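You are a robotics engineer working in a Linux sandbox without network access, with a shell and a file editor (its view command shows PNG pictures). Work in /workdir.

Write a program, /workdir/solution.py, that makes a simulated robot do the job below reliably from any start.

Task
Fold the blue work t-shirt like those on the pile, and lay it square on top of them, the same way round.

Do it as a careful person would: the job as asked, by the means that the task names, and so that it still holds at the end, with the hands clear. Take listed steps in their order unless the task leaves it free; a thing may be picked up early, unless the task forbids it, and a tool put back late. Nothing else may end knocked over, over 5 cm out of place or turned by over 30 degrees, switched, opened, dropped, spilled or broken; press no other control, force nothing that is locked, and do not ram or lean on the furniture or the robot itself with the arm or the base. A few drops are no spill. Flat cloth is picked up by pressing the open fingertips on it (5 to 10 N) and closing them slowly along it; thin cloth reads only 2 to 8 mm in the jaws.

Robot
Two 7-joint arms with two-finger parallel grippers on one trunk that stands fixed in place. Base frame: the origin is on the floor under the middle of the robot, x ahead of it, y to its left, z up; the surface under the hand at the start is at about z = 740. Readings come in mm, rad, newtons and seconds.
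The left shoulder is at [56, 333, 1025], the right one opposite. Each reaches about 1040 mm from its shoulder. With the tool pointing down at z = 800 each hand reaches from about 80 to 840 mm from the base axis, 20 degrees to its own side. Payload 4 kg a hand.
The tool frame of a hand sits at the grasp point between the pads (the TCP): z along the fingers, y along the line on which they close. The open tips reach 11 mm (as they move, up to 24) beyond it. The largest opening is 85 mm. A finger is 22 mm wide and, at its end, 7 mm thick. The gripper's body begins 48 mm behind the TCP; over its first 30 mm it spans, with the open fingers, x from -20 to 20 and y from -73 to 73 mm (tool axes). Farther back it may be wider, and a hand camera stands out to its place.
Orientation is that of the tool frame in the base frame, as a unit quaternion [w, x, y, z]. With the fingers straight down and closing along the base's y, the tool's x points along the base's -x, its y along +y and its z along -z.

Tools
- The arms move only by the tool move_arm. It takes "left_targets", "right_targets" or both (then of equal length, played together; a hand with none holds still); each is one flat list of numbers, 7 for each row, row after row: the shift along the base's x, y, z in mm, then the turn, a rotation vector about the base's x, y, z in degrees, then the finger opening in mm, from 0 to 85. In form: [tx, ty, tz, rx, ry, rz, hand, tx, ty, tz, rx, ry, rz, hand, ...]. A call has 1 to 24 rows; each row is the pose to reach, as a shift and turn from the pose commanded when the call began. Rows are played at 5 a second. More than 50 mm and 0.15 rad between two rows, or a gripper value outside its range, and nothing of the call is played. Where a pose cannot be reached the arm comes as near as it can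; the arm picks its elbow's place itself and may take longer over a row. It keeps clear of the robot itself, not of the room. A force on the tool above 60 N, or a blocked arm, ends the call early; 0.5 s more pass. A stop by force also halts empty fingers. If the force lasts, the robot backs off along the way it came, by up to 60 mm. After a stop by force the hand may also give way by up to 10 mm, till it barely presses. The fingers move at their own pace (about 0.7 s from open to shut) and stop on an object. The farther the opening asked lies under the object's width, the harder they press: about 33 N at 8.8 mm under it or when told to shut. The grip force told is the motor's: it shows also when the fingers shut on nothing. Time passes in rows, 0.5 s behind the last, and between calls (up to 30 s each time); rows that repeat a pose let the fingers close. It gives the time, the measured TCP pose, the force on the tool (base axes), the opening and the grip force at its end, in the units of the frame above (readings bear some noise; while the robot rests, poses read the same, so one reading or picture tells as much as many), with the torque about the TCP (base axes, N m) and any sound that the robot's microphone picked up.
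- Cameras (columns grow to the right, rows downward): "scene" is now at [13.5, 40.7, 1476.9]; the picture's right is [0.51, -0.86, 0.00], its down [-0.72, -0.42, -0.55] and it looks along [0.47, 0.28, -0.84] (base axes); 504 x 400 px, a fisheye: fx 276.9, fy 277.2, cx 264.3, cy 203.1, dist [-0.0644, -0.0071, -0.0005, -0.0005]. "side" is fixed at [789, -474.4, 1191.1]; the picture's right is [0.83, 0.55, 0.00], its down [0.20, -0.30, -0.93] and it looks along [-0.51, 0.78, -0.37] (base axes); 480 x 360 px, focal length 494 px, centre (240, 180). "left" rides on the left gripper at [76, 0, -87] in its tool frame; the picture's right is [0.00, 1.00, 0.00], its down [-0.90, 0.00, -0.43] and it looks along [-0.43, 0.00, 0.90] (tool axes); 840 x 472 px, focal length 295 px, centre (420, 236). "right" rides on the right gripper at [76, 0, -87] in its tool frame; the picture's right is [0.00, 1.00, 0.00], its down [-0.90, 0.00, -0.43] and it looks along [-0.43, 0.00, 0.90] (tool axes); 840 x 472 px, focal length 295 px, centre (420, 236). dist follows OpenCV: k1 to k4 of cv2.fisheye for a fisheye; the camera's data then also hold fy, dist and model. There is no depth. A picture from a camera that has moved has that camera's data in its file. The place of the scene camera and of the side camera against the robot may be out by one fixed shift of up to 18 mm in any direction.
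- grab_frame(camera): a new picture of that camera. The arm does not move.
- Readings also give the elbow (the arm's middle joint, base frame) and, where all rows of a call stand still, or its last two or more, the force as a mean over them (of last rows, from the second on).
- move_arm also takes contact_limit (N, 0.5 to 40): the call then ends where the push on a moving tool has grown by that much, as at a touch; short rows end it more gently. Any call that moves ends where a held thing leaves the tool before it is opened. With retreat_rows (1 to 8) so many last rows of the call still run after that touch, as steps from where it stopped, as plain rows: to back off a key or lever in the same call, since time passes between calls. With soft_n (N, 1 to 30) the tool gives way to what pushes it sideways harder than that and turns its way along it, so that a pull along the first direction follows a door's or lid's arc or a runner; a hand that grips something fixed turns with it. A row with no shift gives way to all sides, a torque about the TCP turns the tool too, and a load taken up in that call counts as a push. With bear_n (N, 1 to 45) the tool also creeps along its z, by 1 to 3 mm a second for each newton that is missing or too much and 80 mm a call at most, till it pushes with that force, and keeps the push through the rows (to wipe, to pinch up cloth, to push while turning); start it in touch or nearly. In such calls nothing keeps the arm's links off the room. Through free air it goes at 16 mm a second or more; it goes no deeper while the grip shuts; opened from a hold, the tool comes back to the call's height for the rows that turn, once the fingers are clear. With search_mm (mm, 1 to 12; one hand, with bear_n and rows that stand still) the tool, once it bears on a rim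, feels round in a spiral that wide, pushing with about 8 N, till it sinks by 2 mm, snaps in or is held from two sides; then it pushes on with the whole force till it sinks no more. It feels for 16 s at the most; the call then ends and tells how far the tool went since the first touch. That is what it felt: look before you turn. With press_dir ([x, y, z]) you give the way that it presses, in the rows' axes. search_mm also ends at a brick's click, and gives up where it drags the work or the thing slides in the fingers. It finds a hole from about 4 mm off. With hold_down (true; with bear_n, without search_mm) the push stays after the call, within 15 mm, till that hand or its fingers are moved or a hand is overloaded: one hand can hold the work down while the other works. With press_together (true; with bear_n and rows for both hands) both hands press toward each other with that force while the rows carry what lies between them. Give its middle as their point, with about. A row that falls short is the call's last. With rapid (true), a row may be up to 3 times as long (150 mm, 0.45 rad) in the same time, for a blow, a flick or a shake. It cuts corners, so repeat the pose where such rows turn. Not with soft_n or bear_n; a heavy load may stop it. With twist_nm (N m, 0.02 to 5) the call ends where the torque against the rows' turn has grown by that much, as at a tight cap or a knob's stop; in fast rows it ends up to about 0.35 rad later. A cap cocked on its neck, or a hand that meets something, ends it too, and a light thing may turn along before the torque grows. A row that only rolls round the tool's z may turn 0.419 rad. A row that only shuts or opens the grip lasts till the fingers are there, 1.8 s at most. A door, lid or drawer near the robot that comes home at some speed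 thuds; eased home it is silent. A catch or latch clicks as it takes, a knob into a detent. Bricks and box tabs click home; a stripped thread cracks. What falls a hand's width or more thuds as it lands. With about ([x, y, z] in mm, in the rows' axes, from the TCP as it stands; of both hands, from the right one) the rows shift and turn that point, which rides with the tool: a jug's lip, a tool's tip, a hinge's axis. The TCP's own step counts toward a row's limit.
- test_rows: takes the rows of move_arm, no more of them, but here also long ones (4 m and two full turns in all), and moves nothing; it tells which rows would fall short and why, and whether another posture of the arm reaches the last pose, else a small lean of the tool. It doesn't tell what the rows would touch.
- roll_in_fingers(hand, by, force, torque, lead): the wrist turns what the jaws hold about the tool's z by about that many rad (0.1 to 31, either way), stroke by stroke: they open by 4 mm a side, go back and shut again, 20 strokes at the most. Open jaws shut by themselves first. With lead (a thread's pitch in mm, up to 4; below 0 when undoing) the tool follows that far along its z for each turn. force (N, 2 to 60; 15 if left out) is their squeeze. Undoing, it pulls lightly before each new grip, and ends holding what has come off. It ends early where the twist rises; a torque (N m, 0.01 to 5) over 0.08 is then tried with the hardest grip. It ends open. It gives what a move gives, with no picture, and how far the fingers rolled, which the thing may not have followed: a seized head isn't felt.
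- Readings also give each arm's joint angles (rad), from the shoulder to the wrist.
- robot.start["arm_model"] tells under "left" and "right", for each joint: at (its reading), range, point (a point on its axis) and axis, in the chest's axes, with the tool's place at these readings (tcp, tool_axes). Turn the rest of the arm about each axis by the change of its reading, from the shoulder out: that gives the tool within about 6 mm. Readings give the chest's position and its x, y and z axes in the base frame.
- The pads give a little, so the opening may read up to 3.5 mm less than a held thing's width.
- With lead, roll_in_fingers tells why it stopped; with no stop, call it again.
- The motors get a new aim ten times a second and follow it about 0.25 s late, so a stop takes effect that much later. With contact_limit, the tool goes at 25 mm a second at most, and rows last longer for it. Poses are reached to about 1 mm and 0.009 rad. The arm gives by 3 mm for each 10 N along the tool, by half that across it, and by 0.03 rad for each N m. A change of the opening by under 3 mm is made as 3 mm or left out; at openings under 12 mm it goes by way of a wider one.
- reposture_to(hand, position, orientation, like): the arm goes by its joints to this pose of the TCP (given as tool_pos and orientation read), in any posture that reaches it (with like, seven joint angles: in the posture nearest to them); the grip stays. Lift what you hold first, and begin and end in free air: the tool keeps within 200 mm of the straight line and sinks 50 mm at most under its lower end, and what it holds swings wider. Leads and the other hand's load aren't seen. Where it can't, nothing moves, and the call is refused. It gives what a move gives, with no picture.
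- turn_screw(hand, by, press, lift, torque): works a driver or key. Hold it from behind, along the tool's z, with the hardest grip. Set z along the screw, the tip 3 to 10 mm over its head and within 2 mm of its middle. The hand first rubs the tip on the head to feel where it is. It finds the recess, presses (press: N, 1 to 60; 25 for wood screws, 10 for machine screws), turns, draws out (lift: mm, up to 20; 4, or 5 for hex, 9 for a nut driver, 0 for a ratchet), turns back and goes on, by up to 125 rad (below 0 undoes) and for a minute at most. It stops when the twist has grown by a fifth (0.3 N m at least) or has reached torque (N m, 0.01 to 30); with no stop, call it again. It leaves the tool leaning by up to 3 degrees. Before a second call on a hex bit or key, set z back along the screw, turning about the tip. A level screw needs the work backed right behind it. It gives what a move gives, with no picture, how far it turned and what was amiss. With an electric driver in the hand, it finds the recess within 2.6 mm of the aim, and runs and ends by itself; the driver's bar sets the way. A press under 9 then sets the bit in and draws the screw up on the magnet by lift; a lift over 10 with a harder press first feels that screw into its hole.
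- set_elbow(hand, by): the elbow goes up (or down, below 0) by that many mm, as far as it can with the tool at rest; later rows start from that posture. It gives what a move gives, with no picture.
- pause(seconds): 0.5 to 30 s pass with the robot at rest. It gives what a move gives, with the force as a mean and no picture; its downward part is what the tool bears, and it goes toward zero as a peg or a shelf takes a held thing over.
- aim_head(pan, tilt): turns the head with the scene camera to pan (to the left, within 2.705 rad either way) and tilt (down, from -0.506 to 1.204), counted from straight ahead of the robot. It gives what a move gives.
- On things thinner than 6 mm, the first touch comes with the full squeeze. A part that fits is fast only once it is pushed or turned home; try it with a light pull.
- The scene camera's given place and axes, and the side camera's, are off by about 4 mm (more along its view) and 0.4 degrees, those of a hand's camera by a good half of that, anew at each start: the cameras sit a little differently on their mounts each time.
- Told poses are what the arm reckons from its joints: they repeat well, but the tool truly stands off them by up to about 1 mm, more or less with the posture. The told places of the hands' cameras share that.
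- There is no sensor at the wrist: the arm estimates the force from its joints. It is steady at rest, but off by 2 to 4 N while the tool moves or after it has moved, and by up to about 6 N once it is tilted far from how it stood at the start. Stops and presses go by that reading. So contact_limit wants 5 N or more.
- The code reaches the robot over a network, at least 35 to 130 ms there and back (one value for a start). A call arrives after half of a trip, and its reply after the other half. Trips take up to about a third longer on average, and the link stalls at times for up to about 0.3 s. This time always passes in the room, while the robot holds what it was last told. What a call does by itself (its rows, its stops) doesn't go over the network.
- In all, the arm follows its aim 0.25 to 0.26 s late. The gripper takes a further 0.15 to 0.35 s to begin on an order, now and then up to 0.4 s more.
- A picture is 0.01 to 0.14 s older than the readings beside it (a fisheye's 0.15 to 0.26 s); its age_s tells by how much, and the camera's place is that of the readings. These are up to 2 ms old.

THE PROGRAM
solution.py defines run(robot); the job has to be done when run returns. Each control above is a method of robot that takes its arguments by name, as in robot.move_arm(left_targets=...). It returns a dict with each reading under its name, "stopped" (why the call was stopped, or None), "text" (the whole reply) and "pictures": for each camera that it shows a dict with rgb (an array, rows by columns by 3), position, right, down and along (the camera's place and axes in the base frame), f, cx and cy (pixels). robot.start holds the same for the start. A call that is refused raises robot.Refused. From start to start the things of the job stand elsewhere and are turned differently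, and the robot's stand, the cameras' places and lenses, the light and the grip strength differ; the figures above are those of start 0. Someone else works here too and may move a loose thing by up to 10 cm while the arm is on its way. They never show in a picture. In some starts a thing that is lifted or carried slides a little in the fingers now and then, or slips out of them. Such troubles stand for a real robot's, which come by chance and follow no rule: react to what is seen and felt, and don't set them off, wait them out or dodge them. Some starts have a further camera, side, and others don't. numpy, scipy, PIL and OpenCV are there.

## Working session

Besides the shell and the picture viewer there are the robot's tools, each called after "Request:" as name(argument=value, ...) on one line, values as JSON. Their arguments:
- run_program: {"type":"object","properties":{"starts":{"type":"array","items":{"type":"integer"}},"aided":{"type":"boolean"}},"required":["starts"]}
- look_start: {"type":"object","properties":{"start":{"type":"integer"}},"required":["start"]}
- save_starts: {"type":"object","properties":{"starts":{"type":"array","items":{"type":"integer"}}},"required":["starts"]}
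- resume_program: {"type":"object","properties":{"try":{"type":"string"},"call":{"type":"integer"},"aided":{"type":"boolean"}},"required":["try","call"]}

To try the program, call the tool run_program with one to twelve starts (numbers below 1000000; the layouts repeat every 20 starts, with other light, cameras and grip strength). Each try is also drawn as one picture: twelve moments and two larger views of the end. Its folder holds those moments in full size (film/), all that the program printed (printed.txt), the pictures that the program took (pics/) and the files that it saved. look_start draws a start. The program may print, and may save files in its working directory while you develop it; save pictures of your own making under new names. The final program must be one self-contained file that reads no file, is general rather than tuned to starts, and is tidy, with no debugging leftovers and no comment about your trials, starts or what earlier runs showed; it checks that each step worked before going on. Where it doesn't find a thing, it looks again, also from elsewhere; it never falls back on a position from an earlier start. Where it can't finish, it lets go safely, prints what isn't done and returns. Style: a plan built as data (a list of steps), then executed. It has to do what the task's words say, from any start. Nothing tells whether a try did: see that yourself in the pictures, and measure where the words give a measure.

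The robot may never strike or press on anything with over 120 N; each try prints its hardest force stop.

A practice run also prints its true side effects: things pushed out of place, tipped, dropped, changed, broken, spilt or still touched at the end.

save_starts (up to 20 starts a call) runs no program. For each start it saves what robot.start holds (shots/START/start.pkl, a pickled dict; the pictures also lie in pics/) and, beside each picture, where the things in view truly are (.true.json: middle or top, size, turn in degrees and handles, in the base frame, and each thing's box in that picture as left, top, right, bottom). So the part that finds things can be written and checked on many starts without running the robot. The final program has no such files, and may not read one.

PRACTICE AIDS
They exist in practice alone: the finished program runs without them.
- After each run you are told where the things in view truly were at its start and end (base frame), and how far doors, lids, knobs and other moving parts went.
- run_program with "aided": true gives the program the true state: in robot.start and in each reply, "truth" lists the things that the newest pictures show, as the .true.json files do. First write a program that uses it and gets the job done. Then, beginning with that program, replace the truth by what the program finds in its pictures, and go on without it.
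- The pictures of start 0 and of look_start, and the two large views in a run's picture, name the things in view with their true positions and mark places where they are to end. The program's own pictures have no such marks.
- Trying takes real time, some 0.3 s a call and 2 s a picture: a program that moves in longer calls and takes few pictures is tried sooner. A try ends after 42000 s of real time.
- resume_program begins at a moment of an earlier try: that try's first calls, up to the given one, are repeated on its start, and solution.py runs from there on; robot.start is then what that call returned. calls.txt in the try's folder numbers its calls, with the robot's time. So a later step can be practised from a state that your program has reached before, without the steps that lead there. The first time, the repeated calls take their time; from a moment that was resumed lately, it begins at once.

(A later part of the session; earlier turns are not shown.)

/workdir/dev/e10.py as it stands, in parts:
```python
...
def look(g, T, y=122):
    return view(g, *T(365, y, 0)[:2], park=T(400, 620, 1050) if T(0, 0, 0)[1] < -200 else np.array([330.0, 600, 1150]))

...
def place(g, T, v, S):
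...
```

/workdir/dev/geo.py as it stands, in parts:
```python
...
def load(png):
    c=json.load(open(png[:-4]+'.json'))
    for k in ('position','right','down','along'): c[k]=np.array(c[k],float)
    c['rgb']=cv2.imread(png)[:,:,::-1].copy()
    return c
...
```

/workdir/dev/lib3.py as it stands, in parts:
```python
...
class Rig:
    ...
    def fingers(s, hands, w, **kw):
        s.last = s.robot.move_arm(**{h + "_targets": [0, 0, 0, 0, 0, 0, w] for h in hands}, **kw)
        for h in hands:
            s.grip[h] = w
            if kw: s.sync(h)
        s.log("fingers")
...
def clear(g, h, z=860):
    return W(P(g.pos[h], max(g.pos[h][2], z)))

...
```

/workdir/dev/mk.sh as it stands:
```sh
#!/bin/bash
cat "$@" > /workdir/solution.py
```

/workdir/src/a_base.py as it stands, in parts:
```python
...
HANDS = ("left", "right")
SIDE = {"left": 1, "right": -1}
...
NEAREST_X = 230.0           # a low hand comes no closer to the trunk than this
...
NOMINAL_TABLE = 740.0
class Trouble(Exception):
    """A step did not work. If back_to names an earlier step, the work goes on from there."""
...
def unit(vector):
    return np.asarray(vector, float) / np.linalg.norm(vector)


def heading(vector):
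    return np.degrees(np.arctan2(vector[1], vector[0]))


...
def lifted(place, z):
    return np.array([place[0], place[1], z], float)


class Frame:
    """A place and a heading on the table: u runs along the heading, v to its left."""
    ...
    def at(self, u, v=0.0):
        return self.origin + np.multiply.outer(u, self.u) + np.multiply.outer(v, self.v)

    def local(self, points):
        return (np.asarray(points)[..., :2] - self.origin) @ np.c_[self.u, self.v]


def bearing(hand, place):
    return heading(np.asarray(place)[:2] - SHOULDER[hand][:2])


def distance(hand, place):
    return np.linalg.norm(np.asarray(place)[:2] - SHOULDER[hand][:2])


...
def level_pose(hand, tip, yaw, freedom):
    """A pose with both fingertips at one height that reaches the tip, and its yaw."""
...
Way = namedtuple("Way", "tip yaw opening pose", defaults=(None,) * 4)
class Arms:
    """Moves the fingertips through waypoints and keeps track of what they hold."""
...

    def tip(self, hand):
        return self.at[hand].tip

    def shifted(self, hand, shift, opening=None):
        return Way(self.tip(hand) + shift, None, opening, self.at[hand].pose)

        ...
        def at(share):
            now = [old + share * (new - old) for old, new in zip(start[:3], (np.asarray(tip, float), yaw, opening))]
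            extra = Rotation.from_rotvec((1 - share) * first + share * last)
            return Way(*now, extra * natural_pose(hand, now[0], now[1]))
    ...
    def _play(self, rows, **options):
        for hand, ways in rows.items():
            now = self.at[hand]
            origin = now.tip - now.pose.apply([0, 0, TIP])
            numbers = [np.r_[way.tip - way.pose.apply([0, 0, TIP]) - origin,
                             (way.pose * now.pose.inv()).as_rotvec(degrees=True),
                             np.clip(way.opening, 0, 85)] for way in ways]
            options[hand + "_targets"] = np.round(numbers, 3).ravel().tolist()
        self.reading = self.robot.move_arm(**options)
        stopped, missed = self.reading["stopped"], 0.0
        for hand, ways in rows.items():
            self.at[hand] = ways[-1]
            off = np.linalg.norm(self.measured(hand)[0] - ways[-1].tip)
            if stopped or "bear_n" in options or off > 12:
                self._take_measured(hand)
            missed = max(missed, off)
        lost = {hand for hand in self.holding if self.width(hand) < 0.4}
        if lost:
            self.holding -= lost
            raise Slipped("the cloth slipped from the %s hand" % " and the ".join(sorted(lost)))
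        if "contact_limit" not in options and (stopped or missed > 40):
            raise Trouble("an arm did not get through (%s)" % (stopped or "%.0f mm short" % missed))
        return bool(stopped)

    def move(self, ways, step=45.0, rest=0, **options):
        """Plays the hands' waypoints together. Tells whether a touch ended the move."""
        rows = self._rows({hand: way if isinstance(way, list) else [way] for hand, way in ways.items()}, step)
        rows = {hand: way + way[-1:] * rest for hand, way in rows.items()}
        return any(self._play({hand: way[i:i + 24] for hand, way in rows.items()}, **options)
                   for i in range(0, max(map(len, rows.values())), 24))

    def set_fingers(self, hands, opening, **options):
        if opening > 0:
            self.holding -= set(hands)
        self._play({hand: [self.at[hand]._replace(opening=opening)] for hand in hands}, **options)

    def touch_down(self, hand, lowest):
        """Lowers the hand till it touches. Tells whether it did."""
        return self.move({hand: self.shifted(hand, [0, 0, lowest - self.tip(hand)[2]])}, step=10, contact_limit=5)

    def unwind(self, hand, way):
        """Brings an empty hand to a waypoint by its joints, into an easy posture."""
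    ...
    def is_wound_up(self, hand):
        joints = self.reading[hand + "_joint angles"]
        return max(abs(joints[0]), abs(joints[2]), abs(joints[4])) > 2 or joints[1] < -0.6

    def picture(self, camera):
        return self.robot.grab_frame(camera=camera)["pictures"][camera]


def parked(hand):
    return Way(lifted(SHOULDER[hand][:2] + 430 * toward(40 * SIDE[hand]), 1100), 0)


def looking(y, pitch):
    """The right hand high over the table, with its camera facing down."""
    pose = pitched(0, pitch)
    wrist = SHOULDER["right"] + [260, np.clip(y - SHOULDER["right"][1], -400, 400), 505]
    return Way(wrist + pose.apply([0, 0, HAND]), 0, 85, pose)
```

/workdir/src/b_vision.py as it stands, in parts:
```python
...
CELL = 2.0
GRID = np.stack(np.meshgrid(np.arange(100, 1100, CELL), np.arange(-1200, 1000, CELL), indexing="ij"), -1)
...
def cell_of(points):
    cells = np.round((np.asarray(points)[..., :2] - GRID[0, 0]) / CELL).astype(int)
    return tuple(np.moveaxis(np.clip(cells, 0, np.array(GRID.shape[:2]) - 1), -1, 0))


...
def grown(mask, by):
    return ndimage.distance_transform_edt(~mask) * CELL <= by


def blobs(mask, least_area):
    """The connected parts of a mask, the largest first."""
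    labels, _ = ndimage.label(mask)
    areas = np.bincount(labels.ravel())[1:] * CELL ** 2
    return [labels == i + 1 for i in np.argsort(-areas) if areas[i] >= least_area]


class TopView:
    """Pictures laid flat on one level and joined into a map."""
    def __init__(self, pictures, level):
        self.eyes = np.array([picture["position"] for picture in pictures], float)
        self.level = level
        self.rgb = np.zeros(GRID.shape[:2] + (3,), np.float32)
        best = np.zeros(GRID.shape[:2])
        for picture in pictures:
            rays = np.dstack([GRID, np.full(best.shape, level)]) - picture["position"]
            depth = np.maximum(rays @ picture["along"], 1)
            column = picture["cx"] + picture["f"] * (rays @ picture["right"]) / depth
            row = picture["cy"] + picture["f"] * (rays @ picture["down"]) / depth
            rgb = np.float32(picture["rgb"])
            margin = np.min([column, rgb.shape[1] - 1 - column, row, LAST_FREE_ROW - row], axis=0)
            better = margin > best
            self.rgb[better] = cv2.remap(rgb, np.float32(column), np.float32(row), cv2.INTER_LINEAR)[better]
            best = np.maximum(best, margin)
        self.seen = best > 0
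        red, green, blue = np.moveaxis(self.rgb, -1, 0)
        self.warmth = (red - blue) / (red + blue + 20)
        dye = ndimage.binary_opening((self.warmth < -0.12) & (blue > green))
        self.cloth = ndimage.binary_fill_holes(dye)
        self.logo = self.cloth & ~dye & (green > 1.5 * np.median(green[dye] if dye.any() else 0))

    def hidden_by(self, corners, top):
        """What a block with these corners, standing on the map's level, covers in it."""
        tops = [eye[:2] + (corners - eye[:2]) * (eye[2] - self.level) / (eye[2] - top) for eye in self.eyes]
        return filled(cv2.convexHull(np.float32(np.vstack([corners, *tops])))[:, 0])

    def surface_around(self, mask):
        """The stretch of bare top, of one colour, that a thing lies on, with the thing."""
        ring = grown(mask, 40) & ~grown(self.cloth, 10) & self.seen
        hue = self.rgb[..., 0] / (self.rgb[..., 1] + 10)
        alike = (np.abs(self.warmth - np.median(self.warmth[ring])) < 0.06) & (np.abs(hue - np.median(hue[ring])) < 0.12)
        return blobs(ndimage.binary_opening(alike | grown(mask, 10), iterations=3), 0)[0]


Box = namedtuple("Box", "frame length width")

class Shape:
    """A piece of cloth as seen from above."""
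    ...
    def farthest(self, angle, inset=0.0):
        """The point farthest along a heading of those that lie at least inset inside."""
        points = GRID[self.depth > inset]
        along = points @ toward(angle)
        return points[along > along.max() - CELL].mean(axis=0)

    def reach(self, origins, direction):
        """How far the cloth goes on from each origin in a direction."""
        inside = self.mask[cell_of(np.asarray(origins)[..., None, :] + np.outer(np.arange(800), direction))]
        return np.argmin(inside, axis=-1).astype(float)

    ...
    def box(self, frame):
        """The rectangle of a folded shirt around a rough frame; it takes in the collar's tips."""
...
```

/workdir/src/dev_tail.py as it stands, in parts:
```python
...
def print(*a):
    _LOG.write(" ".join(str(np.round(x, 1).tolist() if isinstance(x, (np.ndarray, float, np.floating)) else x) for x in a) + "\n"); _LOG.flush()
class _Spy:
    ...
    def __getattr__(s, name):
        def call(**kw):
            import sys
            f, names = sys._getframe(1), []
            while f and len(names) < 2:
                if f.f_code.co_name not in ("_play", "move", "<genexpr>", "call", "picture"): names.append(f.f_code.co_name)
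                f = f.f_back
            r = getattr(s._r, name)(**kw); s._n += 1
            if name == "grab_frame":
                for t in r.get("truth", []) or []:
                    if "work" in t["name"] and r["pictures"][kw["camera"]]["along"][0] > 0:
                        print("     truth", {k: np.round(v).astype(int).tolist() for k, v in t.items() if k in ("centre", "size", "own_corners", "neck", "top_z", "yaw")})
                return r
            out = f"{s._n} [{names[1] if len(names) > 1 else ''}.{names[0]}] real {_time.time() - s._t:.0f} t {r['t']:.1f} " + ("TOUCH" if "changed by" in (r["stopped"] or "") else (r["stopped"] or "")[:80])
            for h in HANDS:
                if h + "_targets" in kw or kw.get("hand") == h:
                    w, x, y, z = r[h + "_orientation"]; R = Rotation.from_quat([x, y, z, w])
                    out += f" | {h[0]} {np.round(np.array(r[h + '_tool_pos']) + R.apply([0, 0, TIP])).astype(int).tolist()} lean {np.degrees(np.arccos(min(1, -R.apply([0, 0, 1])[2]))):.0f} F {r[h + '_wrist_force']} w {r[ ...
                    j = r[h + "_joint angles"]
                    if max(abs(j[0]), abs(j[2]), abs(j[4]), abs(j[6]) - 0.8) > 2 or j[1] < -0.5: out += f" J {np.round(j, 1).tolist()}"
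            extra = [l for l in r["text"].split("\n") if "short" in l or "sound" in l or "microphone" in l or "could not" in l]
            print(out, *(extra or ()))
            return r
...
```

View /workdir/v/m.png

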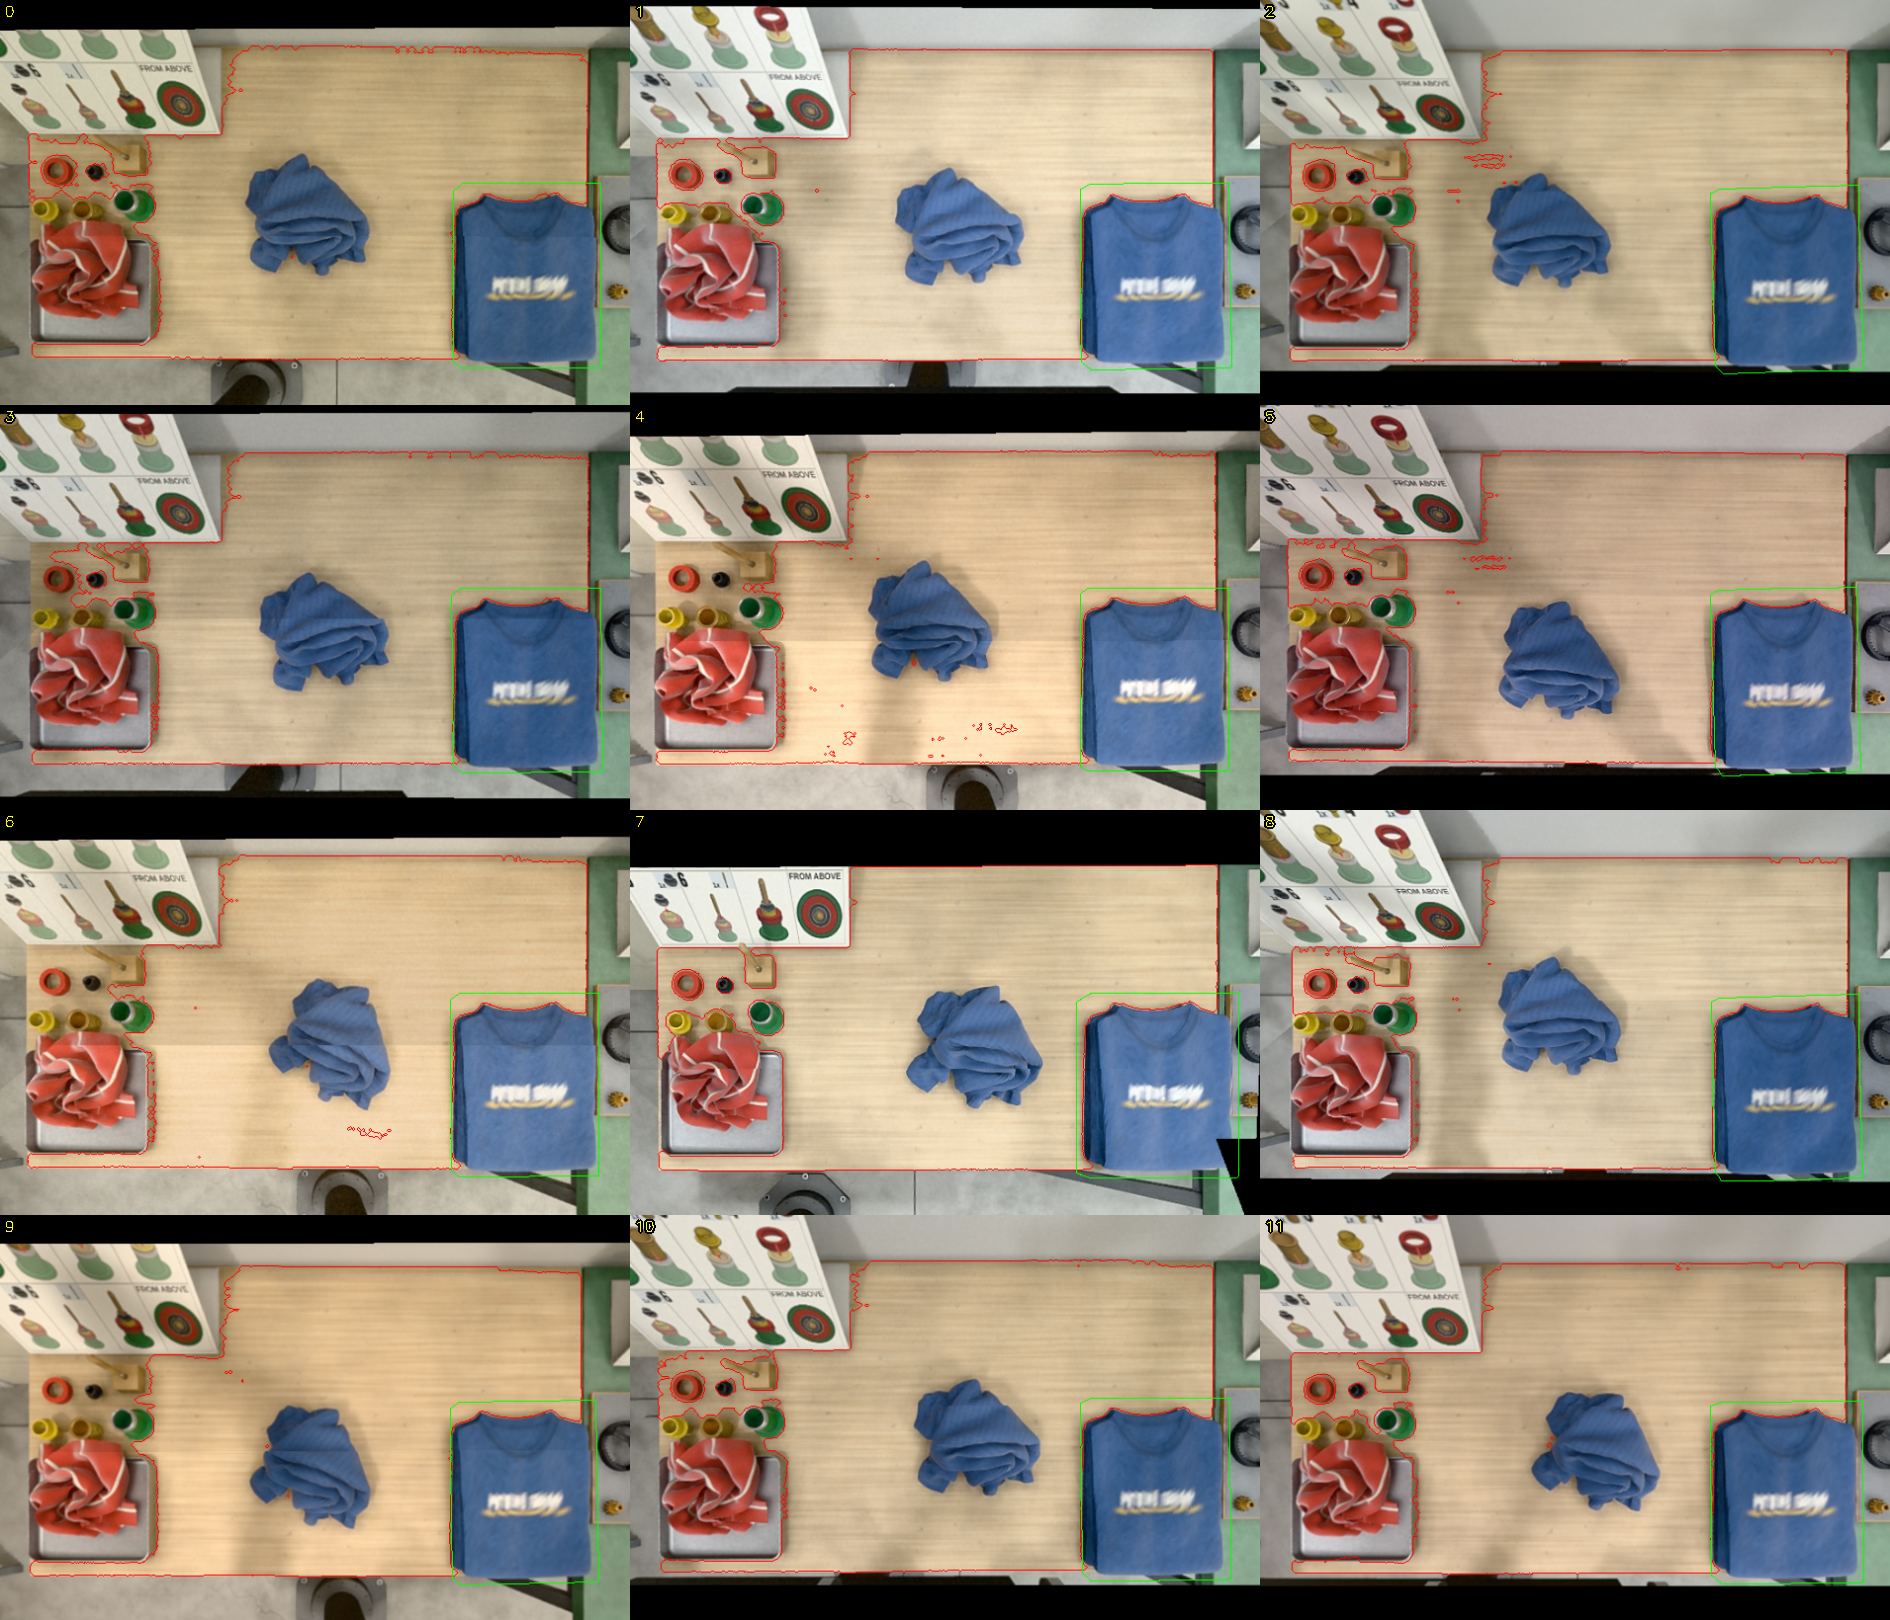

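```bash
cd /workdir; python3 - <<'EOF'
s=open('src/b_vision.py').read()
old=s[s.index("        alike = (np.abs"):s.index("Box = namedtuple")]
new='''        alike = self.seen
        for colour, spread in ((self.warmth, 0.07), (hue, 0.12)):
            alike = alike & (np.abs(colour - np.median(colour[ring])) < spread)
        top = blobs(ndimage.binary_opening(alike | grown(mask, 20), iterations=3), 0)[0]
        return ndimage.binary_fill_holes(ndimage.binary_closing(top, iterations=3))


'''
s=s.replace(old,new)
open('src/b_vision.py','w').write(s)
s=open('src/a_base.py').read()
s=s.replace('''    def tip(self, hand):''','''    def squeeze(self, hand):
        return self.reading[hand + "_finger_force"]

    def tip(self, hand):''')
s=s.replace('''    def local(self, points):
        return (np.asarray(points)[..., :2] - self.origin) @ np.c_[self.u, self.v]
''','''    def local(self, points):
        return (np.asarray(points)[..., :2] - self.origin) @ np.c_[self.u, self.v]

    def moved(self, u, v=0.0, turn=0.0):
        return Frame(self.at(u, v), self.angle + turn)

    def part_way(self, other, share):
        return Frame(self.origin + share * (other.origin - self.origin), self.angle + share * (other.angle - self.angle))
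''')
open('src/a_base.py','w').write(s)
EOF
cat > src/c_steps.py <<'EOF'


# ------------------------------------------------------------------ handwork

DOWN = [0, 0, -1]
Grip = namedtuple("Grip", "place yaw")


class Job:
    """What is known of the table, and the moves that the steps are made of."""

    def __init__(self, robot):
        self.arms = Arms(robot)
        self.table = NOMINAL_TABLE
        self.open_x = 500.0         # hands move sideways only nearer than this
        self.near = self.far = self.left = self.right = self.middle = self.free = None
        self.pile = self.pile_home = self.pile_top = None
        self.view = self.shirt = None
        self.heading = 0.0          # from the shirt's hem or fold toward its collar

    def way_out(self, hand):
        x, y, z = self.arms.tip(hand)
        ways = [Way(np.array([x, y, max(z, self.table + 120)]))]
        return ways + [Way(np.array([self.open_x, y, max(z, self.table + 220)]))] * int(x > self.open_x)

    def way_in(self, hand, place, yaw, opening):
        ways = self.way_out(hand)
        if np.linalg.norm(self.arms.tip(hand)[:2] - place) < 200:
            ways = ways[:1]
        elif place[0] > self.open_x:
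            ways.append(Way(np.array([self.open_x, place[1], self.table + 220]), yaw, opening))
        return ways + [Way(lifted(place, self.table + 120), yaw, opening)]

    def take_pictures(self, y):
        """Two pictures from high over the table, of its near and of its far half."""
        arms, pictures = self.arms, []
        ends = {"left": parked("left"), "right": looking(y, 10)}
        arms.move({hand: self.way_out(hand) + [end] for hand, end in ends.items()})
        for hand, end in ends.items():
            if arms.is_wound_up(hand):
                arms.unwind(hand, end)
        pictures.append(arms.picture("right"))
        arms.move({"right": looking(y, 28)})
        return pictures + [arms.picture("right")]

    def see_shirt(self):
        for y in self.middle + np.array([-60, -260, 140]):
            view = TopView(self.take_pictures(y), self.table + 5)
            frame, length, width = self.pile
            corners = frame.at(np.array([-1, -1, 1, 1]) * (length / 2 + 12) + 6,
                               np.array([-1, 1, 1, -1]) * (width / 2 + 10))
            found = blobs(view.cloth & ~view.hidden_by(corners, self.pile_top), 15000)
            if found:
                self.view, self.shirt = view, Shape(found[0])
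                return self.shirt
        raise Trouble("the shirt is not to be seen")

    def see_pile(self, frame, top):
        """The outline of the pile around a rough frame."""
        for y in frame.origin[1] + np.array([0, 80]):
            view = TopView(self.take_pictures(y), top - 10)
            for mask in blobs(view.cloth, 50000):
                if mask[cell_of(frame.origin)]:
                    self.view = view
                    return Shape(mask).box(frame)
        raise Trouble("the pile is not to be seen")

    def is_unmoved(self, hand, place):
        """Whether the hand's camera sees the cloth around a place as it was at the last look."""
        before, now = self.view.cloth, TopView([self.arms.picture(hand)], self.view.level)
        around = (np.linalg.norm(GRID - place, axis=-1) < 55) & now.seen & ~(grown(before, 14) & grown(~before, 14))
        return (before != now.cloth)[around].sum() <= 0.3 * around.sum()

    def set_down(self, grips, opening, freedom=45, level=None, check=True):
        """Brings the open fingertips down on places till they touch."""
        arms, level = self.arms, level or self.table
        poses = {hand: level_pose(hand, lifted(grip.place, level), grip.yaw, freedom) for hand, grip in grips.items()}
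        arms.move({hand: self.way_in(hand, grip.place, poses[hand][1], opening) for hand, grip in grips.items()})
        if check and not all(self.is_unmoved(hand, grip.place) for hand, grip in grips.items()):
            raise Trouble("the shirt has been moved")
        arms.move({hand: Way(lifted(grip.place, level + 22), pose=poses[hand][0]) for hand, grip in grips.items()})
        for hand in grips:
            if not arms.touch_down(hand, level - 35):
                raise Trouble("the %s hand found nothing under it" % hand)

    def feel_height(self, place, about):
        self.set_down({"right": Grip(place, 0)}, 36, level=about, check=False)
        self.arms.set_fingers(["right"], 36, bear_n=5, press_dir=DOWN)
        return self.arms.tip("right")[2]

    def pinch(self, grips, opening=36, freedom=45, level=None):
        """Presses the open fingertips on the cloth and closes them along it."""
        arms = self.arms
        for attempt in range(3):
            self.set_down(grips, opening, freedom, level, check=attempt == 0)
            arms.set_fingers(grips, 0, bear_n=6, press_dir=DOWN)
            stalled = [hand for hand in grips if arms.squeeze(hand) < 15]
            if stalled:
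                arms.set_fingers(stalled, 12)
                arms.set_fingers(stalled, 0)
            empty = [hand for hand in grips if arms.width(hand) < 1.2]
            arms.holding |= set(grips) - set(empty)
            if not empty:
                return
            arms.set_fingers(empty, opening)
            grips = {hand: Grip(grip.place + 9 * unit(self.shirt.centre - grip.place), grip.yaw)
                     for hand, grip in grips.items() if hand in empty}
        raise Trouble("the cloth did not come into the fingers")

    def release(self, hands, opening=34):
        self.arms.set_fingers(hands, opening)
        self.arms.move({hand: self.arms.shifted(hand, [0, 0, 90]) for hand in hands})

    def carry(self, path, half, yaws=None, **options):
        """Moves both hands, side by side and half apart from its middle, along (frame, z) pairs."""
        self.arms.move({hand: [Way(lifted(frame.at(0, SIDE[hand] * half), z), yaws and frame.angle + yaws[hand])
                               for frame, z in path] for hand in HANDS}, **options)

    def fold_over(self, targets, height=20):
        """Takes what the hands hold over in an arch to the targets, and lets go."""
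        ways = {}
        for hand, target in targets.items():
            start, end = self.arms.tip(hand), lifted(target, self.table + height)
            rise = np.array([0, 0, 8 + 0.38 * np.linalg.norm(end - start)])
            ways[hand] = [Way(start + share * (end - start) + up * rise)
                          for share, up in ((0.1, 0.32), (0.5, 1), (0.88, 0.36), (1, 0))]
        self.arms.move(ways, step=28)
        self.release(targets)

    def slide(self, grips, start, end, opening):
        """Presses the fingertips on the cloth and slides it from one frame to another."""
        self.set_down(grips, opening, freedom=0, level=self.table + 6)
        frames = [start.part_way(end, share) for share in np.linspace(0, 1, 7)[1:]]
        ways = {}
        for hand, grip in grips.items():
            ways[hand] = []
            for frame in frames:
                tip = lifted(frame.at(*start.local(grip.place)), self.arms.tip(hand)[2])
                yaw = grip.yaw + frame.angle - start.angle
                ways[hand].append(Way(tip, yaw, None, level_pose(hand, tip, yaw, 0)[0] if len(grips) == 1 else None))
        self.arms.move(ways, step=25, bear_n=5, press_dir=DOWN)
        self.arms.move({hand: self.arms.shifted(hand, [0, 0, 90]) for hand in grips})

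    def push_pile(self, shift):
        """Pushes the pile that far to its left (or right) with the sides of the open fingers."""
        arms, side = self.arms, np.sign(shift)
        frame, _, width = self.pile

        def beside(v):
            tip = lifted(frame.at(0, v), self.table - 2)
            return Way(tip, frame.angle - 90, 85, level_pose("right", tip, frame.angle - 90, 0)[0])
        start = -side * (width / 2 + 20)
        overhang = -side * beside(start).pose.apply([0, 0, 1])[:2] @ frame.v
        entry = beside(start - side * 50 * max(overhang, 0))
        arms.move({"right": self.way_in("right", entry.tip[:2], entry.yaw, 85)
                   + [entry._replace(tip=lifted(entry.tip, self.pile_top + 20))]})
        arms.touch_down("right", self.table - 2)
        if arms.tip("right")[2] > self.table + 8:
            raise Trouble("the fingers did not get down beside the pile")
        arms.move({"right": beside(shift - side * (width / 2 + 11))}, step=14)
        back = lifted(-side * 10 * frame.v, 0)
        arms.move({"right": [arms.shifted("right", back), arms.shifted("right", back + [0, 0, 110])]})
        self.pile = self.see_pile(frame.moved(0, shift), self.pile_top)

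    def let_go(self):
        """Lays down what is still held, over the free table, and takes the hands away."""
        arms, held = self.arms, sorted(self.arms.holding)
        arms.holding.clear()
        if held:
            places = {hand: (self.near + 250, self.middle + SIDE[hand] * 130 * (len(held) - 1)) for hand in held}
            arms.move({hand: [Way(lifted(place, max(arms.tip(hand)[2], self.table + 80))),
                              Way(lifted(place, self.table + 60))] for hand, place in places.items()})
        arms.set_fingers(HANDS, 40)
        arms.move({hand: self.way_out(hand) for hand in HANDS})


# --------------------------------------------------------------------- steps

HANG = 635.0                # from the grips at the hem to the tips of the collar
LONGEST_LAY = 655.0
CORNER_HALF = 130.0
SLEEVE_U = (-190, -120)


def survey(job):
    """Finds the pile by its print, feels the heights, and maps the free table."""
    arms = job.arms
    ahead = (arms.tip("left")[1] + arms.tip("right")[1]) / 2
    arms.unwind("left", parked("left"))
    arms.unwind("right", looking(ahead, 10))
    for y in ahead + np.array([0, -400, 400]):
        view = TopView(job.take_pictures(y), job.table + 30)
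        logos = blobs(grown(view.logo, 10), 4000)
        if logos:
            break
    else:
        raise Trouble("the pile is not to be seen")
    rough = Frame(GRID[logos[0]].mean(axis=0), 0)
    job.pile_top = job.feel_height(rough.origin, job.table + 60)
    job.pile = job.pile_home = job.see_pile(rough, job.pile_top)
    frame, length, width = job.pile
    if not (300 < length < 440 and 220 < width < 340):
        raise Trouble("the pile's outline is not clear")
    job.right = frame.at(np.array([-length / 2, length / 2]), width / 2 + 8)[:, 1].max()
    job.middle = job.right + 330
    heap = job.see_shirt()
    job.free = job.view.surface_around(heap.mask)
    top, rows = Shape(job.free), np.arange(-60, 61, 10.0)
    job.near, job.far = (heap.centre[0] + way * np.median(top.reach(Frame(heap.centre, 0).at(0, rows), [way, 0]))
                         for way in (-1, 1))
    job.left = job.middle + np.median(top.reach(Frame((job.near, job.middle), 0).at(np.arange(50, 250, 10.0)), [0, 1]))
    job.middle, job.open_x = (job.left + job.right) / 2, job.near + 400


def open_hem(shirt):
    """The grips at the two corners of the hem, if it lies spread toward the robot."""
    left, right = shirt.corners(0)
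    frame, width = Frame((left + right) / 2, heading(left - right) - 90), np.linalg.norm(left - right)
    edge = shirt.reach(frame.at(90, np.linspace(-0.4, 0.4, 15) * width), -frame.u) - 90
    if 385 < width < 490 and np.abs(edge).max() < 35 and abs(frame.angle) < 30:
        return shirt.corners(0, 18)
    return None


def open_by_sleeves(job):
    """Lifts the heap by its two loose ends and draws it out, so that the hem comes to lie in front."""
    heap = job.shirt
    if open_hem(heap):
        return
    angle = heading(np.subtract(*heap.corners(0))) - 90
    job.pinch({"left": Grip(heap.farthest(angle + 150, 17), 0), "right": Grip(heap.farthest(angle - 125, 11), 0)}, 40)
    paths = {"left": [(100, 268, 438), (70, 348, 548), (70, 348, 468), (300, 278, 268), (380, 208, 138), (380, 208, 28)],
             "right": [(100, -152, 438), (70, -222, 508), (70, -222, 428), (300, -252, 238), (390, -252, 158),
                       (390, -252, 88)]}
    origin = np.array([job.near, job.middle, job.table])
    job.arms.move({hand: [job.arms.shifted(hand, [0, 0, 180])] + [Way(origin + point) for point in path]
                   for hand, path in paths.items()})
    job.release(HANDS, 40)
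    if not open_hem(job.see_shirt()):
        raise Trouble("the hem does not lie open")


def landing(job):
    """Where the collar can come down: as far out as the arms reach and the things around allow."""
    room = ndimage.distance_transform_edt(job.free) * CELL
    u, v = np.array([(0, 270), (-130, 285), (-240, 265), (-290, 235), (-420, 230)], float).T
    for x in np.arange(min(job.near + LONGEST_LAY, job.far - 20), job.near + 380, -10):
        frames = [Frame((x, y), heading((HANG, min(y - job.right - 255, 0))))
                  for y in job.middle + np.arange(-160, 41, 5)]
        frames = [frame for frame in frames
                  if all(distance(hand, frame.at(0, SIDE[hand] * 200)) < 950 for hand in HANDS)]
        gaps = [room[cell_of(frame.at(np.r_[u, u], np.r_[v, -v]))].min() for frame in frames]
        if max(gaps, default=0) > 3:
            return frames[np.argmax(gaps)]
    raise Trouble("there is no room to lay out the shirt")


def body(job):
    """The frame of the laid-out shirt, from the middle of its collar, and its length."""
    collar = job.shirt.collar(0)
    if collar is None:
        raise Trouble("the collar does not lie open", back_to=lay_face_down)
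    hem = np.mean(job.shirt.corners(0), axis=0)
    return Frame(collar, heading(collar - hem)), np.linalg.norm(collar - hem)


def lay_face_down(job):
    """Lifts the shirt by its hem and lays it toward the robot, collar first."""
    corners = open_hem(job.shirt)
    if not corners:
        raise Trouble("the hem does not lie open", back_to=open_by_sleeves)
    job.pinch({hand: Grip(corner, -50 * SIDE[hand]) for hand, corner in zip(HANDS, corners)})
    half = np.clip(np.linalg.norm(np.subtract(*corners)) / 2, 195, 206)
    start, land = Frame(np.mean(corners, axis=0), heading(np.subtract(*corners)) - 90), landing(job)
    job.carry([(start.part_way(land, share), job.table + z) for share, z in ((0.28, 240), (0.7, 575), (1, HANG + 50))],
              half, rest=5)
    end = (max(job.near + 30, NEAREST_X) - land.origin[0]) / land.u[0]
    pleat = (HANG + end) / 2
    path = [(-5, HANG + 12), (end + 100, 115), (end, 15)]
    if pleat > 15:
        path[1:2] = [(-305 - pleat, HANG - 290 - pleat), (-305, HANG - 290 - 2 * pleat)]
    job.carry([(land.moved(u), job.table + z) for u, z in path], half, step=38)
    job.release(HANDS)
    shirt = job.see_shirt()
    body(job)
    if (job.view.logo & shirt.mask).sum() * CELL ** 2 > 1000:
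        raise Trouble("the shirt lies face up")


def fold_in(job, frame, grips, half):
    """Pinches both sides at once and folds them in, one after the other, at half from the middle."""
    job.pinch(grips)
    for hand, grip in grips.items():
        u, v = frame.local(grip.place)
        job.fold_over({hand: frame.at(u, np.sign(v) * (2 * half + 13) - v)})
        job.arms.move({hand: job.arms.shifted(hand, lifted(SIDE[hand] * 170 * frame.v, 40))})


def fold_sleeves(job):
    frame, _ = body(job)
    along, grips = np.arange(*SLEEVE_U, 5.0), {}
    for hand in HANDS:
        edge = job.shirt.reach(frame.at(along), SIDE[hand] * frame.v)
        widest = along[edge > edge.max() - 5].mean()
        grips[hand] = Grip(frame.at(widest, SIDE[hand] * (edge.max() - 26)), -20 * SIDE[hand])
    fold_in(job, frame, grips, job.pile.width / 2 + 2)
    job.see_shirt()


def stretch_out(job):
    """Slides the shoulders away till the body lies straight."""
    frame, length = body(job)
    by = min(HANG + 25 - length, job.far - 15 - frame.origin[0])
    if by < 35:
        return
    hand = min(HANDS, key=lambda hand: distance(hand, frame.at(by - 70)))
    _, yaw = level_pose(hand, lifted(frame.at(by - 70), job.table), frame.angle, 45)
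    job.slide({hand: Grip(frame.at(-70), yaw)}, frame, frame.moved(by), 85)
    job.see_shirt()


def fold_corners(job):
    frame, _ = body(job)
    corners = job.shirt.corners(frame.angle, 20)
    fold_in(job, frame, {hand: Grip(corner, -20 * SIDE[hand]) for hand, corner in zip(HANDS, corners)}, CORNER_HALF)
    job.see_shirt()


def straighten_sides(job):
    """Draws in the sides where they still bulge."""
    for _ in range(3):
        frame, length = body(job)
        along = np.arange(35 - length, -70, 5.0)
        wanted = np.interp(along, [-length, -job.pile.length], [job.pile.width / 2 - 4, job.pile.width / 2 + 2])
        grips, targets = {}, {}
        for hand in HANDS:
            edge = ndimage.uniform_filter1d(job.shirt.reach(frame.at(along), SIDE[hand] * frame.v), 5)
            excess = edge - wanted
            worst = np.argmax(ndimage.gaussian_filter1d(excess, 4))
            if excess[worst] > 12:
                grips[hand] = Grip(frame.at(along[worst], SIDE[hand] * (edge[worst] - 22)), -20 * SIDE[hand])
                targets[hand] = grips[hand].place - SIDE[hand] * (2 * excess[worst] + 10) * frame.v
        if not grips:
            return
        job.pinch(grips)
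        for hand in grips:
            job.fold_over({hand: targets[hand]})
            job.arms.move({hand: job.arms.shifted(hand, lifted(SIDE[hand] * 120 * frame.v, 40))})
        job.see_shirt()


def fold_in_half(job):
    """Draws the hem taut toward the robot and folds it up below the collar."""
    frame, length = body(job)
    corners = job.shirt.corners(frame.angle, 22)
    job.pinch({hand: Grip(corner, frame.angle - 90) for hand, corner in zip(HANDS, corners)}, freedom=15)
    held = frame.local(np.array(corners))
    drag = np.clip(min(corner[0] for corner in corners) - NEAREST_X, 0, 100)
    frame = frame.moved(-drag)
    job.arms.move({hand: Way(lifted(frame.at(*place), job.table + 14)) for hand, place in zip(HANDS, held)}, step=28)
    fold = job.pile.length + 5
    job.fold_over({hand: frame.at(-2 * fold - u - 17, v) for hand, (u, v) in zip(HANDS, held)}, height=30)
    job.heading = frame.angle
    job.see_shirt()


def pack(job):
    return job.shirt.box(Frame(job.shirt.centre, job.heading))


def pile_shift(job):
    """How far the pile has to come to the left for both hands to reach over its far end."""
    frame, length, width = job.pile
    return next(shift for shift in np.arange(0, 600, 10.0)
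                if distance("left", frame.at(length / 2 + 25, shift + width / 2 - 28)) < 1005)


def turn_collar_right(job):
    """Turns the folded shirt on the table, so that its fold lies to the left."""
    frame, length, _ = pack(job)
    y = min(job.right + max(245, pile_shift(job) + length / 2 + 30), job.left - length / 2 - 25)
    goal = Frame((job.near + 245, y), -90)
    job.slide({"left": Grip(frame.at(-115, 90), frame.angle + 45), "right": Grip(frame.at(95, -90), frame.angle + 45)},
              frame, goal, 40)
    job.heading = goal.angle
    job.see_shirt()


def bring_pile_near(job):
    shift = pile_shift(job)
    if shift > 0:
        job.push_pile(shift + 10)
        job.see_shirt()


def lay_on_pile(job):
    """Lifts the folded shirt by its fold and lays it on the pile, collar first and face up."""
    frame, length, width = pack(job)
    inset, half = 16, width / 2 - 28
    start = frame.moved(inset - length / 2, turn=180)
    job.pinch({hand: Grip(start.at(0, SIDE[hand] * half), start.angle - 90) for hand in HANDS}, 46, 15, job.table + 10)
    hang, yaws = length - inset, dict.fromkeys(HANDS, -90)
    end = job.pile.frame.moved(inset - length / 2)
    high = job.pile_top + hang + 30
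    over = end.moved(hang + 20)
    job.carry([(start.moved(-15), job.table + 90), (start.moved(-110), job.table + 260), (start.moved(-160), high),
               (over.moved(-30), high), (over, high - 12)], half, yaws, rest=4)
    job.carry([(over.moved(-3), high - 34), (end.moved(60), job.pile_top + 72), (end, job.pile_top + 15)],
              half, yaws, step=35)
    job.release(HANDS, 40)
    job.pile_top += 20
    job.pile = job.see_pile(job.pile.frame, job.pile_top)


def put_pile_back(job):
    for _ in range(2):
        off = job.pile.frame.local(job.pile_home.frame.origin)[1]
        if abs(off) > 25:
            job.push_pile(off)


PLAN = [
    ("find the pile, the shirt and the free table", survey),
    ("open the shirt by its sleeves", open_by_sleeves),
    ("lay it out face down", lay_face_down),
    ("fold in the sleeves", fold_sleeves),
    ("stretch it out", stretch_out),
    ("fold in the corners of the hem", fold_corners),
    ("straighten the sides", straighten_sides),
    ("fold it in half", fold_in_half),
    ("turn it on the table", turn_collar_right),
    ("bring the pile within reach", bring_pile_near),
    ("lay the shirt on the pile", lay_on_pile),
    ("put the pile back in its place", put_pile_back),
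]


def run(robot):
    job, setbacks, index = Job(robot), Counter(), 0
    steps = [step for _, step in PLAN]
    while index < len(PLAN):
        name, step = PLAN[index]
        print("step:", name)
        try:
            step(job)
            index += 1
        except (Trouble, robot.Refused) as trouble:
            print("trouble:", trouble)
            setbacks[name] += 1
            job.let_go()
            if setbacks[name] > 1 or sum(setbacks.values()) > 2:
                print("not done:", "; ".join(name for name, _ in PLAN[index:]))
                return
            index = steps.index(getattr(trouble, "back_to", None) or step)
            if index > 0:
                job.see_shirt()
    print("done")
EOF
```

```text
(no output)
```

```bash
cd /workdir; python3 - <<'EOF'
s=open('src/c_steps.py').read()
s=s.replace("if not arms.touch_down(hand, level - 35):","if not arms.touch_down(hand, self.table - 30):")
s=s.replace("job.feel_height(rough.origin, job.table + 60)","job.feel_height(rough.origin, job.table + 80)")
s=s.replace('''    job.middle, job.open_x = (job.left + job.right) / 2, job.near + 400
''','''    job.middle, job.open_x = (job.left + job.right) / 2, job.near + 400
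    bare = Shape(job.free & ~heap.mask & (GRID[..., 0] < job.open_x))
    job.table = job.feel_height(bare.points[np.argmax(bare.depth[bare.mask])], job.table + 10)
    job.see_shirt()
''')
s=s.replace('''    job.carry([(start.moved(-15), job.table + 90), (start.moved(-110), job.table + 260), (start.moved(-160), high),
               (over.moved(-30), high), (over, high - 12)], half, yaws, rest=4)''','''    swing = [(start.moved(-160).part_way(over.moved(-40), share), high) for share in np.linspace(0, 1, 6)]
    job.carry([(start.moved(-15), job.table + 90), (start.moved(-110), job.table + 260), *swing, (over, high - 12)],
              half, yaws, step=38, rest=4)''')
open('src/c_steps.py','w').write(s)
EOF
cat > dev/dry.py <<'EOF'
import sys,pickle,runpy,numpy as np,json,glob,os,cv2
from scipy.spatial.transform import Rotation as Rot
OFF = {0:(0,0),1:(0,-400),2:(-50,-150),3:(0,-100),4:(-100,-100),5:(-100,-100),6:(-50,-450),7:(-50,-350),8:(0,0),9:(-100,-100),10:(0,-300),11:(0,0),12:(0,-100),13:(0,0),14:(-100,-100),15:(50,-550),16:(-100,-100),17:(0,0),18:(-100,-400),19:(-100,-450)}
def rect(x0,x1,y0,y1): return np.array([[x0,y0],[x0,y1],[x1,y1],[x1,y0]],float)
def sym(h): h=np.array(h,float); return np.vstack([h,h[::-1]*[1,-1]])
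def place(p,o,a): c,s=np.cos(np.radians(a)),np.sin(np.radians(a)); return p@np.array([[c,s],[-s,c]])+o
TOP=[(-24,0),(-20,50),(0,80),(-18,95)]
class Fake:
    class Refused(Exception): pass
    def __init__(s,k):
        s.start=pickle.load(open(f'/workdir/shots/{k}/start.pkl','rb')); s.st=dict(s.start); s.st['stopped']=None; s.off=np.array(OFF[k],float)
        s.pile=np.array([481,-352.])+s.off; s.ptop=779; s.said=set()
        s.shirt=np.array([[445,-45],[470,-10],[450,50],[520,110],[490,150],[530,195],[570,160],[700,130],[715,0],[530,-80]],float)+s.off
        s.o,s.a,s.len=None,0,650
    def R(s,h): q=s.st[h+'_orientation']; return Rot.from_quat(list(q[1:])+[q[0]])
    def tip(s,h): return np.array(s.st[h+'_tool_pos'])+s.R(h).apply([0,0,22])
    def step(s):
        f=sys._getframe(); names=[]
        while f: names.append(f.f_code.co_name); f=f.f_back
        return names[names.index('run')-1], names
    def say(s,*a):
        if a[:3] not in s.said: s.said.add(a[:3]); print('   ',*a)
    def move_arm(s,**kw):
        step,names=s.step(); s.st['stopped']=None; tr={}; before={h:s.tip(h) for h in('left','right')}
        for h in('left','right'):
            q0=s.R(h); p0=np.array(s.st[h+'_tool_pos'])
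            if h+'_targets' not in kw: tr[h]=(p0[None],Rot.concatenate([q0])); continue
            r=np.array(kw[h+'_targets']).reshape(-1,7);assert len(r)<=24 and np.isfinite(r).all()
            a=np.vstack([np.zeros(7),r])
            assert np.linalg.norm(np.diff(a[:,:3],axis=0),axis=1).max()<=50,'step'
            R=Rot.from_rotvec(a[:,3:6],degrees=True);assert (R[1:]*R[:-1].inv()).magnitude().max()<=0.15,'turn'
            tr[h]=(p0+a[:,:3],R*q0)
            n=np.linalg.norm(p0+a[:,:3]-(R*q0).apply([0,0,310.])-[60,330 if h=='left' else -330,1025],axis=1)
            if n.max()>722 or n.min()<262: s.say('reach',step,h,round(n.min()),round(n.max()),np.round(p0+r[-1,:3]))
            s.st[h+'_tool_pos']=list(p0+r[-1,:3]);rows=len(r)
            q=(R[-1]*q0).as_quat();s.st[h+'_orientation']=[q[3],*q[:3]]
            s.st[h+'_grip_width']=max(r[-1,6],3);s.st[h+'_finger_force']=30
            if 'contact_limit' in kw:
                t=s.tip(h); z=s.ptop if (np.abs(t[:2]-s.pile)<[180,138]).all() else (729 if r[-1,6]>80 else 741)
                if t[2]<z:
                    s.st[h+'_tool_pos'][2]+=z-t[2]; s.st['stopped']='changed by'
                    lean=np.degrees(np.arccos(min(1,-s.R(h).apply([0,0,1])[2])))
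                    if lean>24: s.say('lean',step,h,round(lean))
        pts=np.array([[0,0,0],[0,0,-80],[0,0,-160],[0,0,-240],[0,0,-310],[76,0,-87.]])
        P={h:np.stack([tr[h][0]+tr[h][1].apply(p) for p in pts],1) for h in tr}
        d=np.linalg.norm(P['left'][:,:,None]-P['right'][:,None],axis=-1).min()
        if d<135: s.say('close',step,'',round(d))
        for h in P:
            q=P[h]-[*s.off,0]
            if ((q[...,0]>795-35+0.3*(q[...,2]-740))&(q[...,1]>312-50)&(q[...,2]<1040)).any(): s.say('stand',step,h)
        s.st['t']+=rows*0.2+0.6
        mid=(s.tip('left')+s.tip('right'))[:2]/2
        if step=='open_by_sleeves' and 'release' in names: s.shirt=place(sym([(0,0),(0,290),(-60,290),(-80,235),(-340,220),(-340,0)]),s.off+[700,122],3)
        if step=='lay_face_down' and 'carry' in names and s.tip('left')[2]>1400: s.o=mid; s.a=np.degrees(np.arctan2(*(s.tip('left')-s.tip('right'))[1::-1]))-90
        if step=='lay_face_down' and 'release' in names:
            s.len=np.linalg.norm(s.o-mid)+15; s.half=TOP+[(-80,230),(-150,285),(-280,260),(-285,235),(-999,222),(-999,0)]; s.say('landing','','',np.round(s.o-s.off),round(s.a),round(s.len))
        if step=='fold_sleeves' and 'release' in names: s.half=TOP+[(-40,138),(-250,142),(-450,225),(-999,222),(-999,0)]
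        if step=='stretch_out' and 'bear_n' in kw:
            m=sum(s.tip(h)-before[h] for h in before)[:2]; s.o=s.o+m; s.len=min(650,s.len+np.linalg.norm(m))
        if step=='fold_corners' and 'release' in names: s.half=TOP+[(-40,138),(-250,142),(-400,175),(-999,130),(-999,0)]
        if step=='straighten_sides' and 'release' in names: s.half=TOP+[(-40,138),(-250,142),(-999,130),(-999,0)]
        if step=='fold_in_half' and 'release' in names: s.half=TOP+[(-40,138),(-999,140),(-999,0)]; s.len=365; s.o=mid+[120,0]
        if step.startswith('turn') and 'bear_n' in kw:
            c=lambda t:complex(*t[:2]); z=(c(s.tip('left'))-c(s.tip('right')))/(c(before['left'])-c(before['right']))
            o=c(s.tip('left'))+(c(s.o)-c(before['left']))*z; s.o=np.array([o.real,o.imag]); s.a+=np.degrees(np.angle(z))
        if step=='lay_on_pile' and 'release' in names: s.o=None; s.shirt=None; s.ptop=799
        if 'push_pile' in names and 'contact_limit' not in kw and s.tip('right')[2]<745 and before['right'][2]<745:
            y=s.tip('right')[1]; s.pile[1]=max(s.pile[1],y+149) if before['right'][1]<s.pile[1] else min(s.pile[1],y-149); s.say('pile',step,'',np.round(s.pile-s.off))
        if s.o is not None and hasattr(s,'half'): s.shirt=place(np.maximum(sym(s.half),[-s.len,-999]),s.o,s.a)
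        return dict(s.st)
    def reposture_to(s,hand,position,orientation,like=None):
        s.st[hand+'_tool_pos']=position;s.st[hand+'_orientation']=orientation;s.st[hand+'_joint angles']=like;return dict(s.st)
    def grab_frame(s,camera):
        R=s.R(camera); c=dict(position=np.array(s.st[camera+'_tool_pos'])+R.apply([76,0,-87]),right=R.apply([0,1,0]),down=R.apply([-.903,0,-.43]),along=R.apply([-.43,0,.903]),f=295,cx=420,cy=236)
        u,v=np.meshgrid((np.arange(840)-420)/295,(np.arange(472)-236)/295); d=c['along']+u[...,None]*c['right']+v[...,None]*c['down']
        im=np.full((472,840,3),130,np.uint8); o=s.off
        pile=place(sym(TOP+[(-40,138),(-360,138),(-360,0)]),s.pile+[180,0],0)
        for poly,z,col in ((rect(300,990,-510,730)+o,740,(205,175,125)),(rect(795,990,312,730)+o,740,(220,220,220)),(rect(330,680,457,720)+o,740,(120,120,130)),(s.shirt,744,(50,80,150)),(pile,s.ptop-10,(50,80,150)),(rect(-25,15,-85,85)+s.pile,s.ptop,(230,230,230))):
            if poly is None: continue
            m=cv2.fillPoly(np.zeros((2400,1200),np.uint8),[np.int32(poly+[0,1400])],1)
            t=(z-c['position'][2])/np.minimum(d[...,2],-1e-3); P=c['position'][:2]+t[...,None]*d[...,:2]+[0,1400]
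            im[cv2.remap(m,np.float32(P[...,0]),np.float32(P[...,1]),cv2.INTER_NEAREST)>0]=col
        return {'pictures':{camera:dict(c,rgb=im)}}
    def __getattr__(s,n): raise AttributeError(n)
os.makedirs('/tmp/dry',exist_ok=True);os.chdir('/tmp/dry')
for k in sys.argv[1:]:
    print('layout',k); f=Fake(int(k));runpy.run_path('/workdir/solution.py')['run'](f);print('   t',round(f.st['t']),flush=True); os.system('grep -A22 Traceback log.txt; grep -E "trouble|done" log.txt')
EOF
cat > dev/build.sh <<'EOF'
#!/bin/bash
cd /workdir/src; cat a_base.py b_vision.py c_steps.py variants.py dev_tail.py > ../solution.py
EOF
chmod +x dev/build.sh; echo 'VARIANTS = {}' > src/variants.py; dev/build.sh; time python3 dev/dry.py 0 4 1 19 15
```

```text
layout 0
    landing   [956.   5.] -4 642
    stand fold_sleeves left
    close fold_in_half  130
    close lay_on_pile  124
   t 227
done
layout 4
    landing   [955.  -1.] -5 642
    stand fold_sleeves left
    close fold_in_half  124
   t 233
done
layout 1
    reach open_by_sleeves left 635 744 [ 535.   23. 1089.]
    landing   [786.  50.] 0 470
    reach turn_collar_right left 699 781 [ 571. -258.  791.]
    pile bring_pile_near  [ 481. -153.]
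    pile put_pile_back  [ 481. -350.]
   t 301
done
layout 19
    reach open_by_sleeves left 620 744 [ 402.  -17. 1117.]
    landing   [906.  10.] -4 591
    reach turn_collar_right left 699 825 [ 560. -325.  791.]
    pile bring_pile_near  [ 481. -173.]
    pile put_pile_back  [ 481. -350.]
   t 308
done
layout 15
    lean open_by_sleeves left 33
    reach open_by_sleeves left 695 733 [ 548. -113. 1116.]
    landing   [786. 135.] 0 470
    reach turn_collar_right left 699 861 [ 620. -325.  790.]
    lean turn_collar_right right 32
    pile bring_pile_near  [481. -47.]
   t 286
Traceback (most recent call last):
  File "/workdir/solution.py", line 836, in run
    step(job)
    ~~~~^^^^^
  File "/workdir/solution.py", line 783, in bring_pile_near
    job.see_shirt()
    ~~~~~~~~~~~~~^^
  File "/workdir/solution.py", line 443, in see_shirt
    raise Trouble("the shirt is not to be seen")
<run_path>.Trouble: the shirt is not to be seen

During handling of the above exception, another exception occurred:

Traceback (most recent call last):
  File "/workdir/solution.py", line 891, in run
    _run(_Spy(robot))
    ~~~~^^^^^^^^^^^^^
  File "/workdir/solution.py", line 847, in run
    job.see_shirt()
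    ~~~~~~~~~~~~~^^
  File "/workdir/solution.py", line 443, in see_shirt
    raise Trouble("the shirt is not to be seen")
<run_path>.Trouble: the shirt is not to be seen

trouble: the shirt is not to be seen
real	0m49.812s
user	0m44.455s
sys	0m3.427s
```

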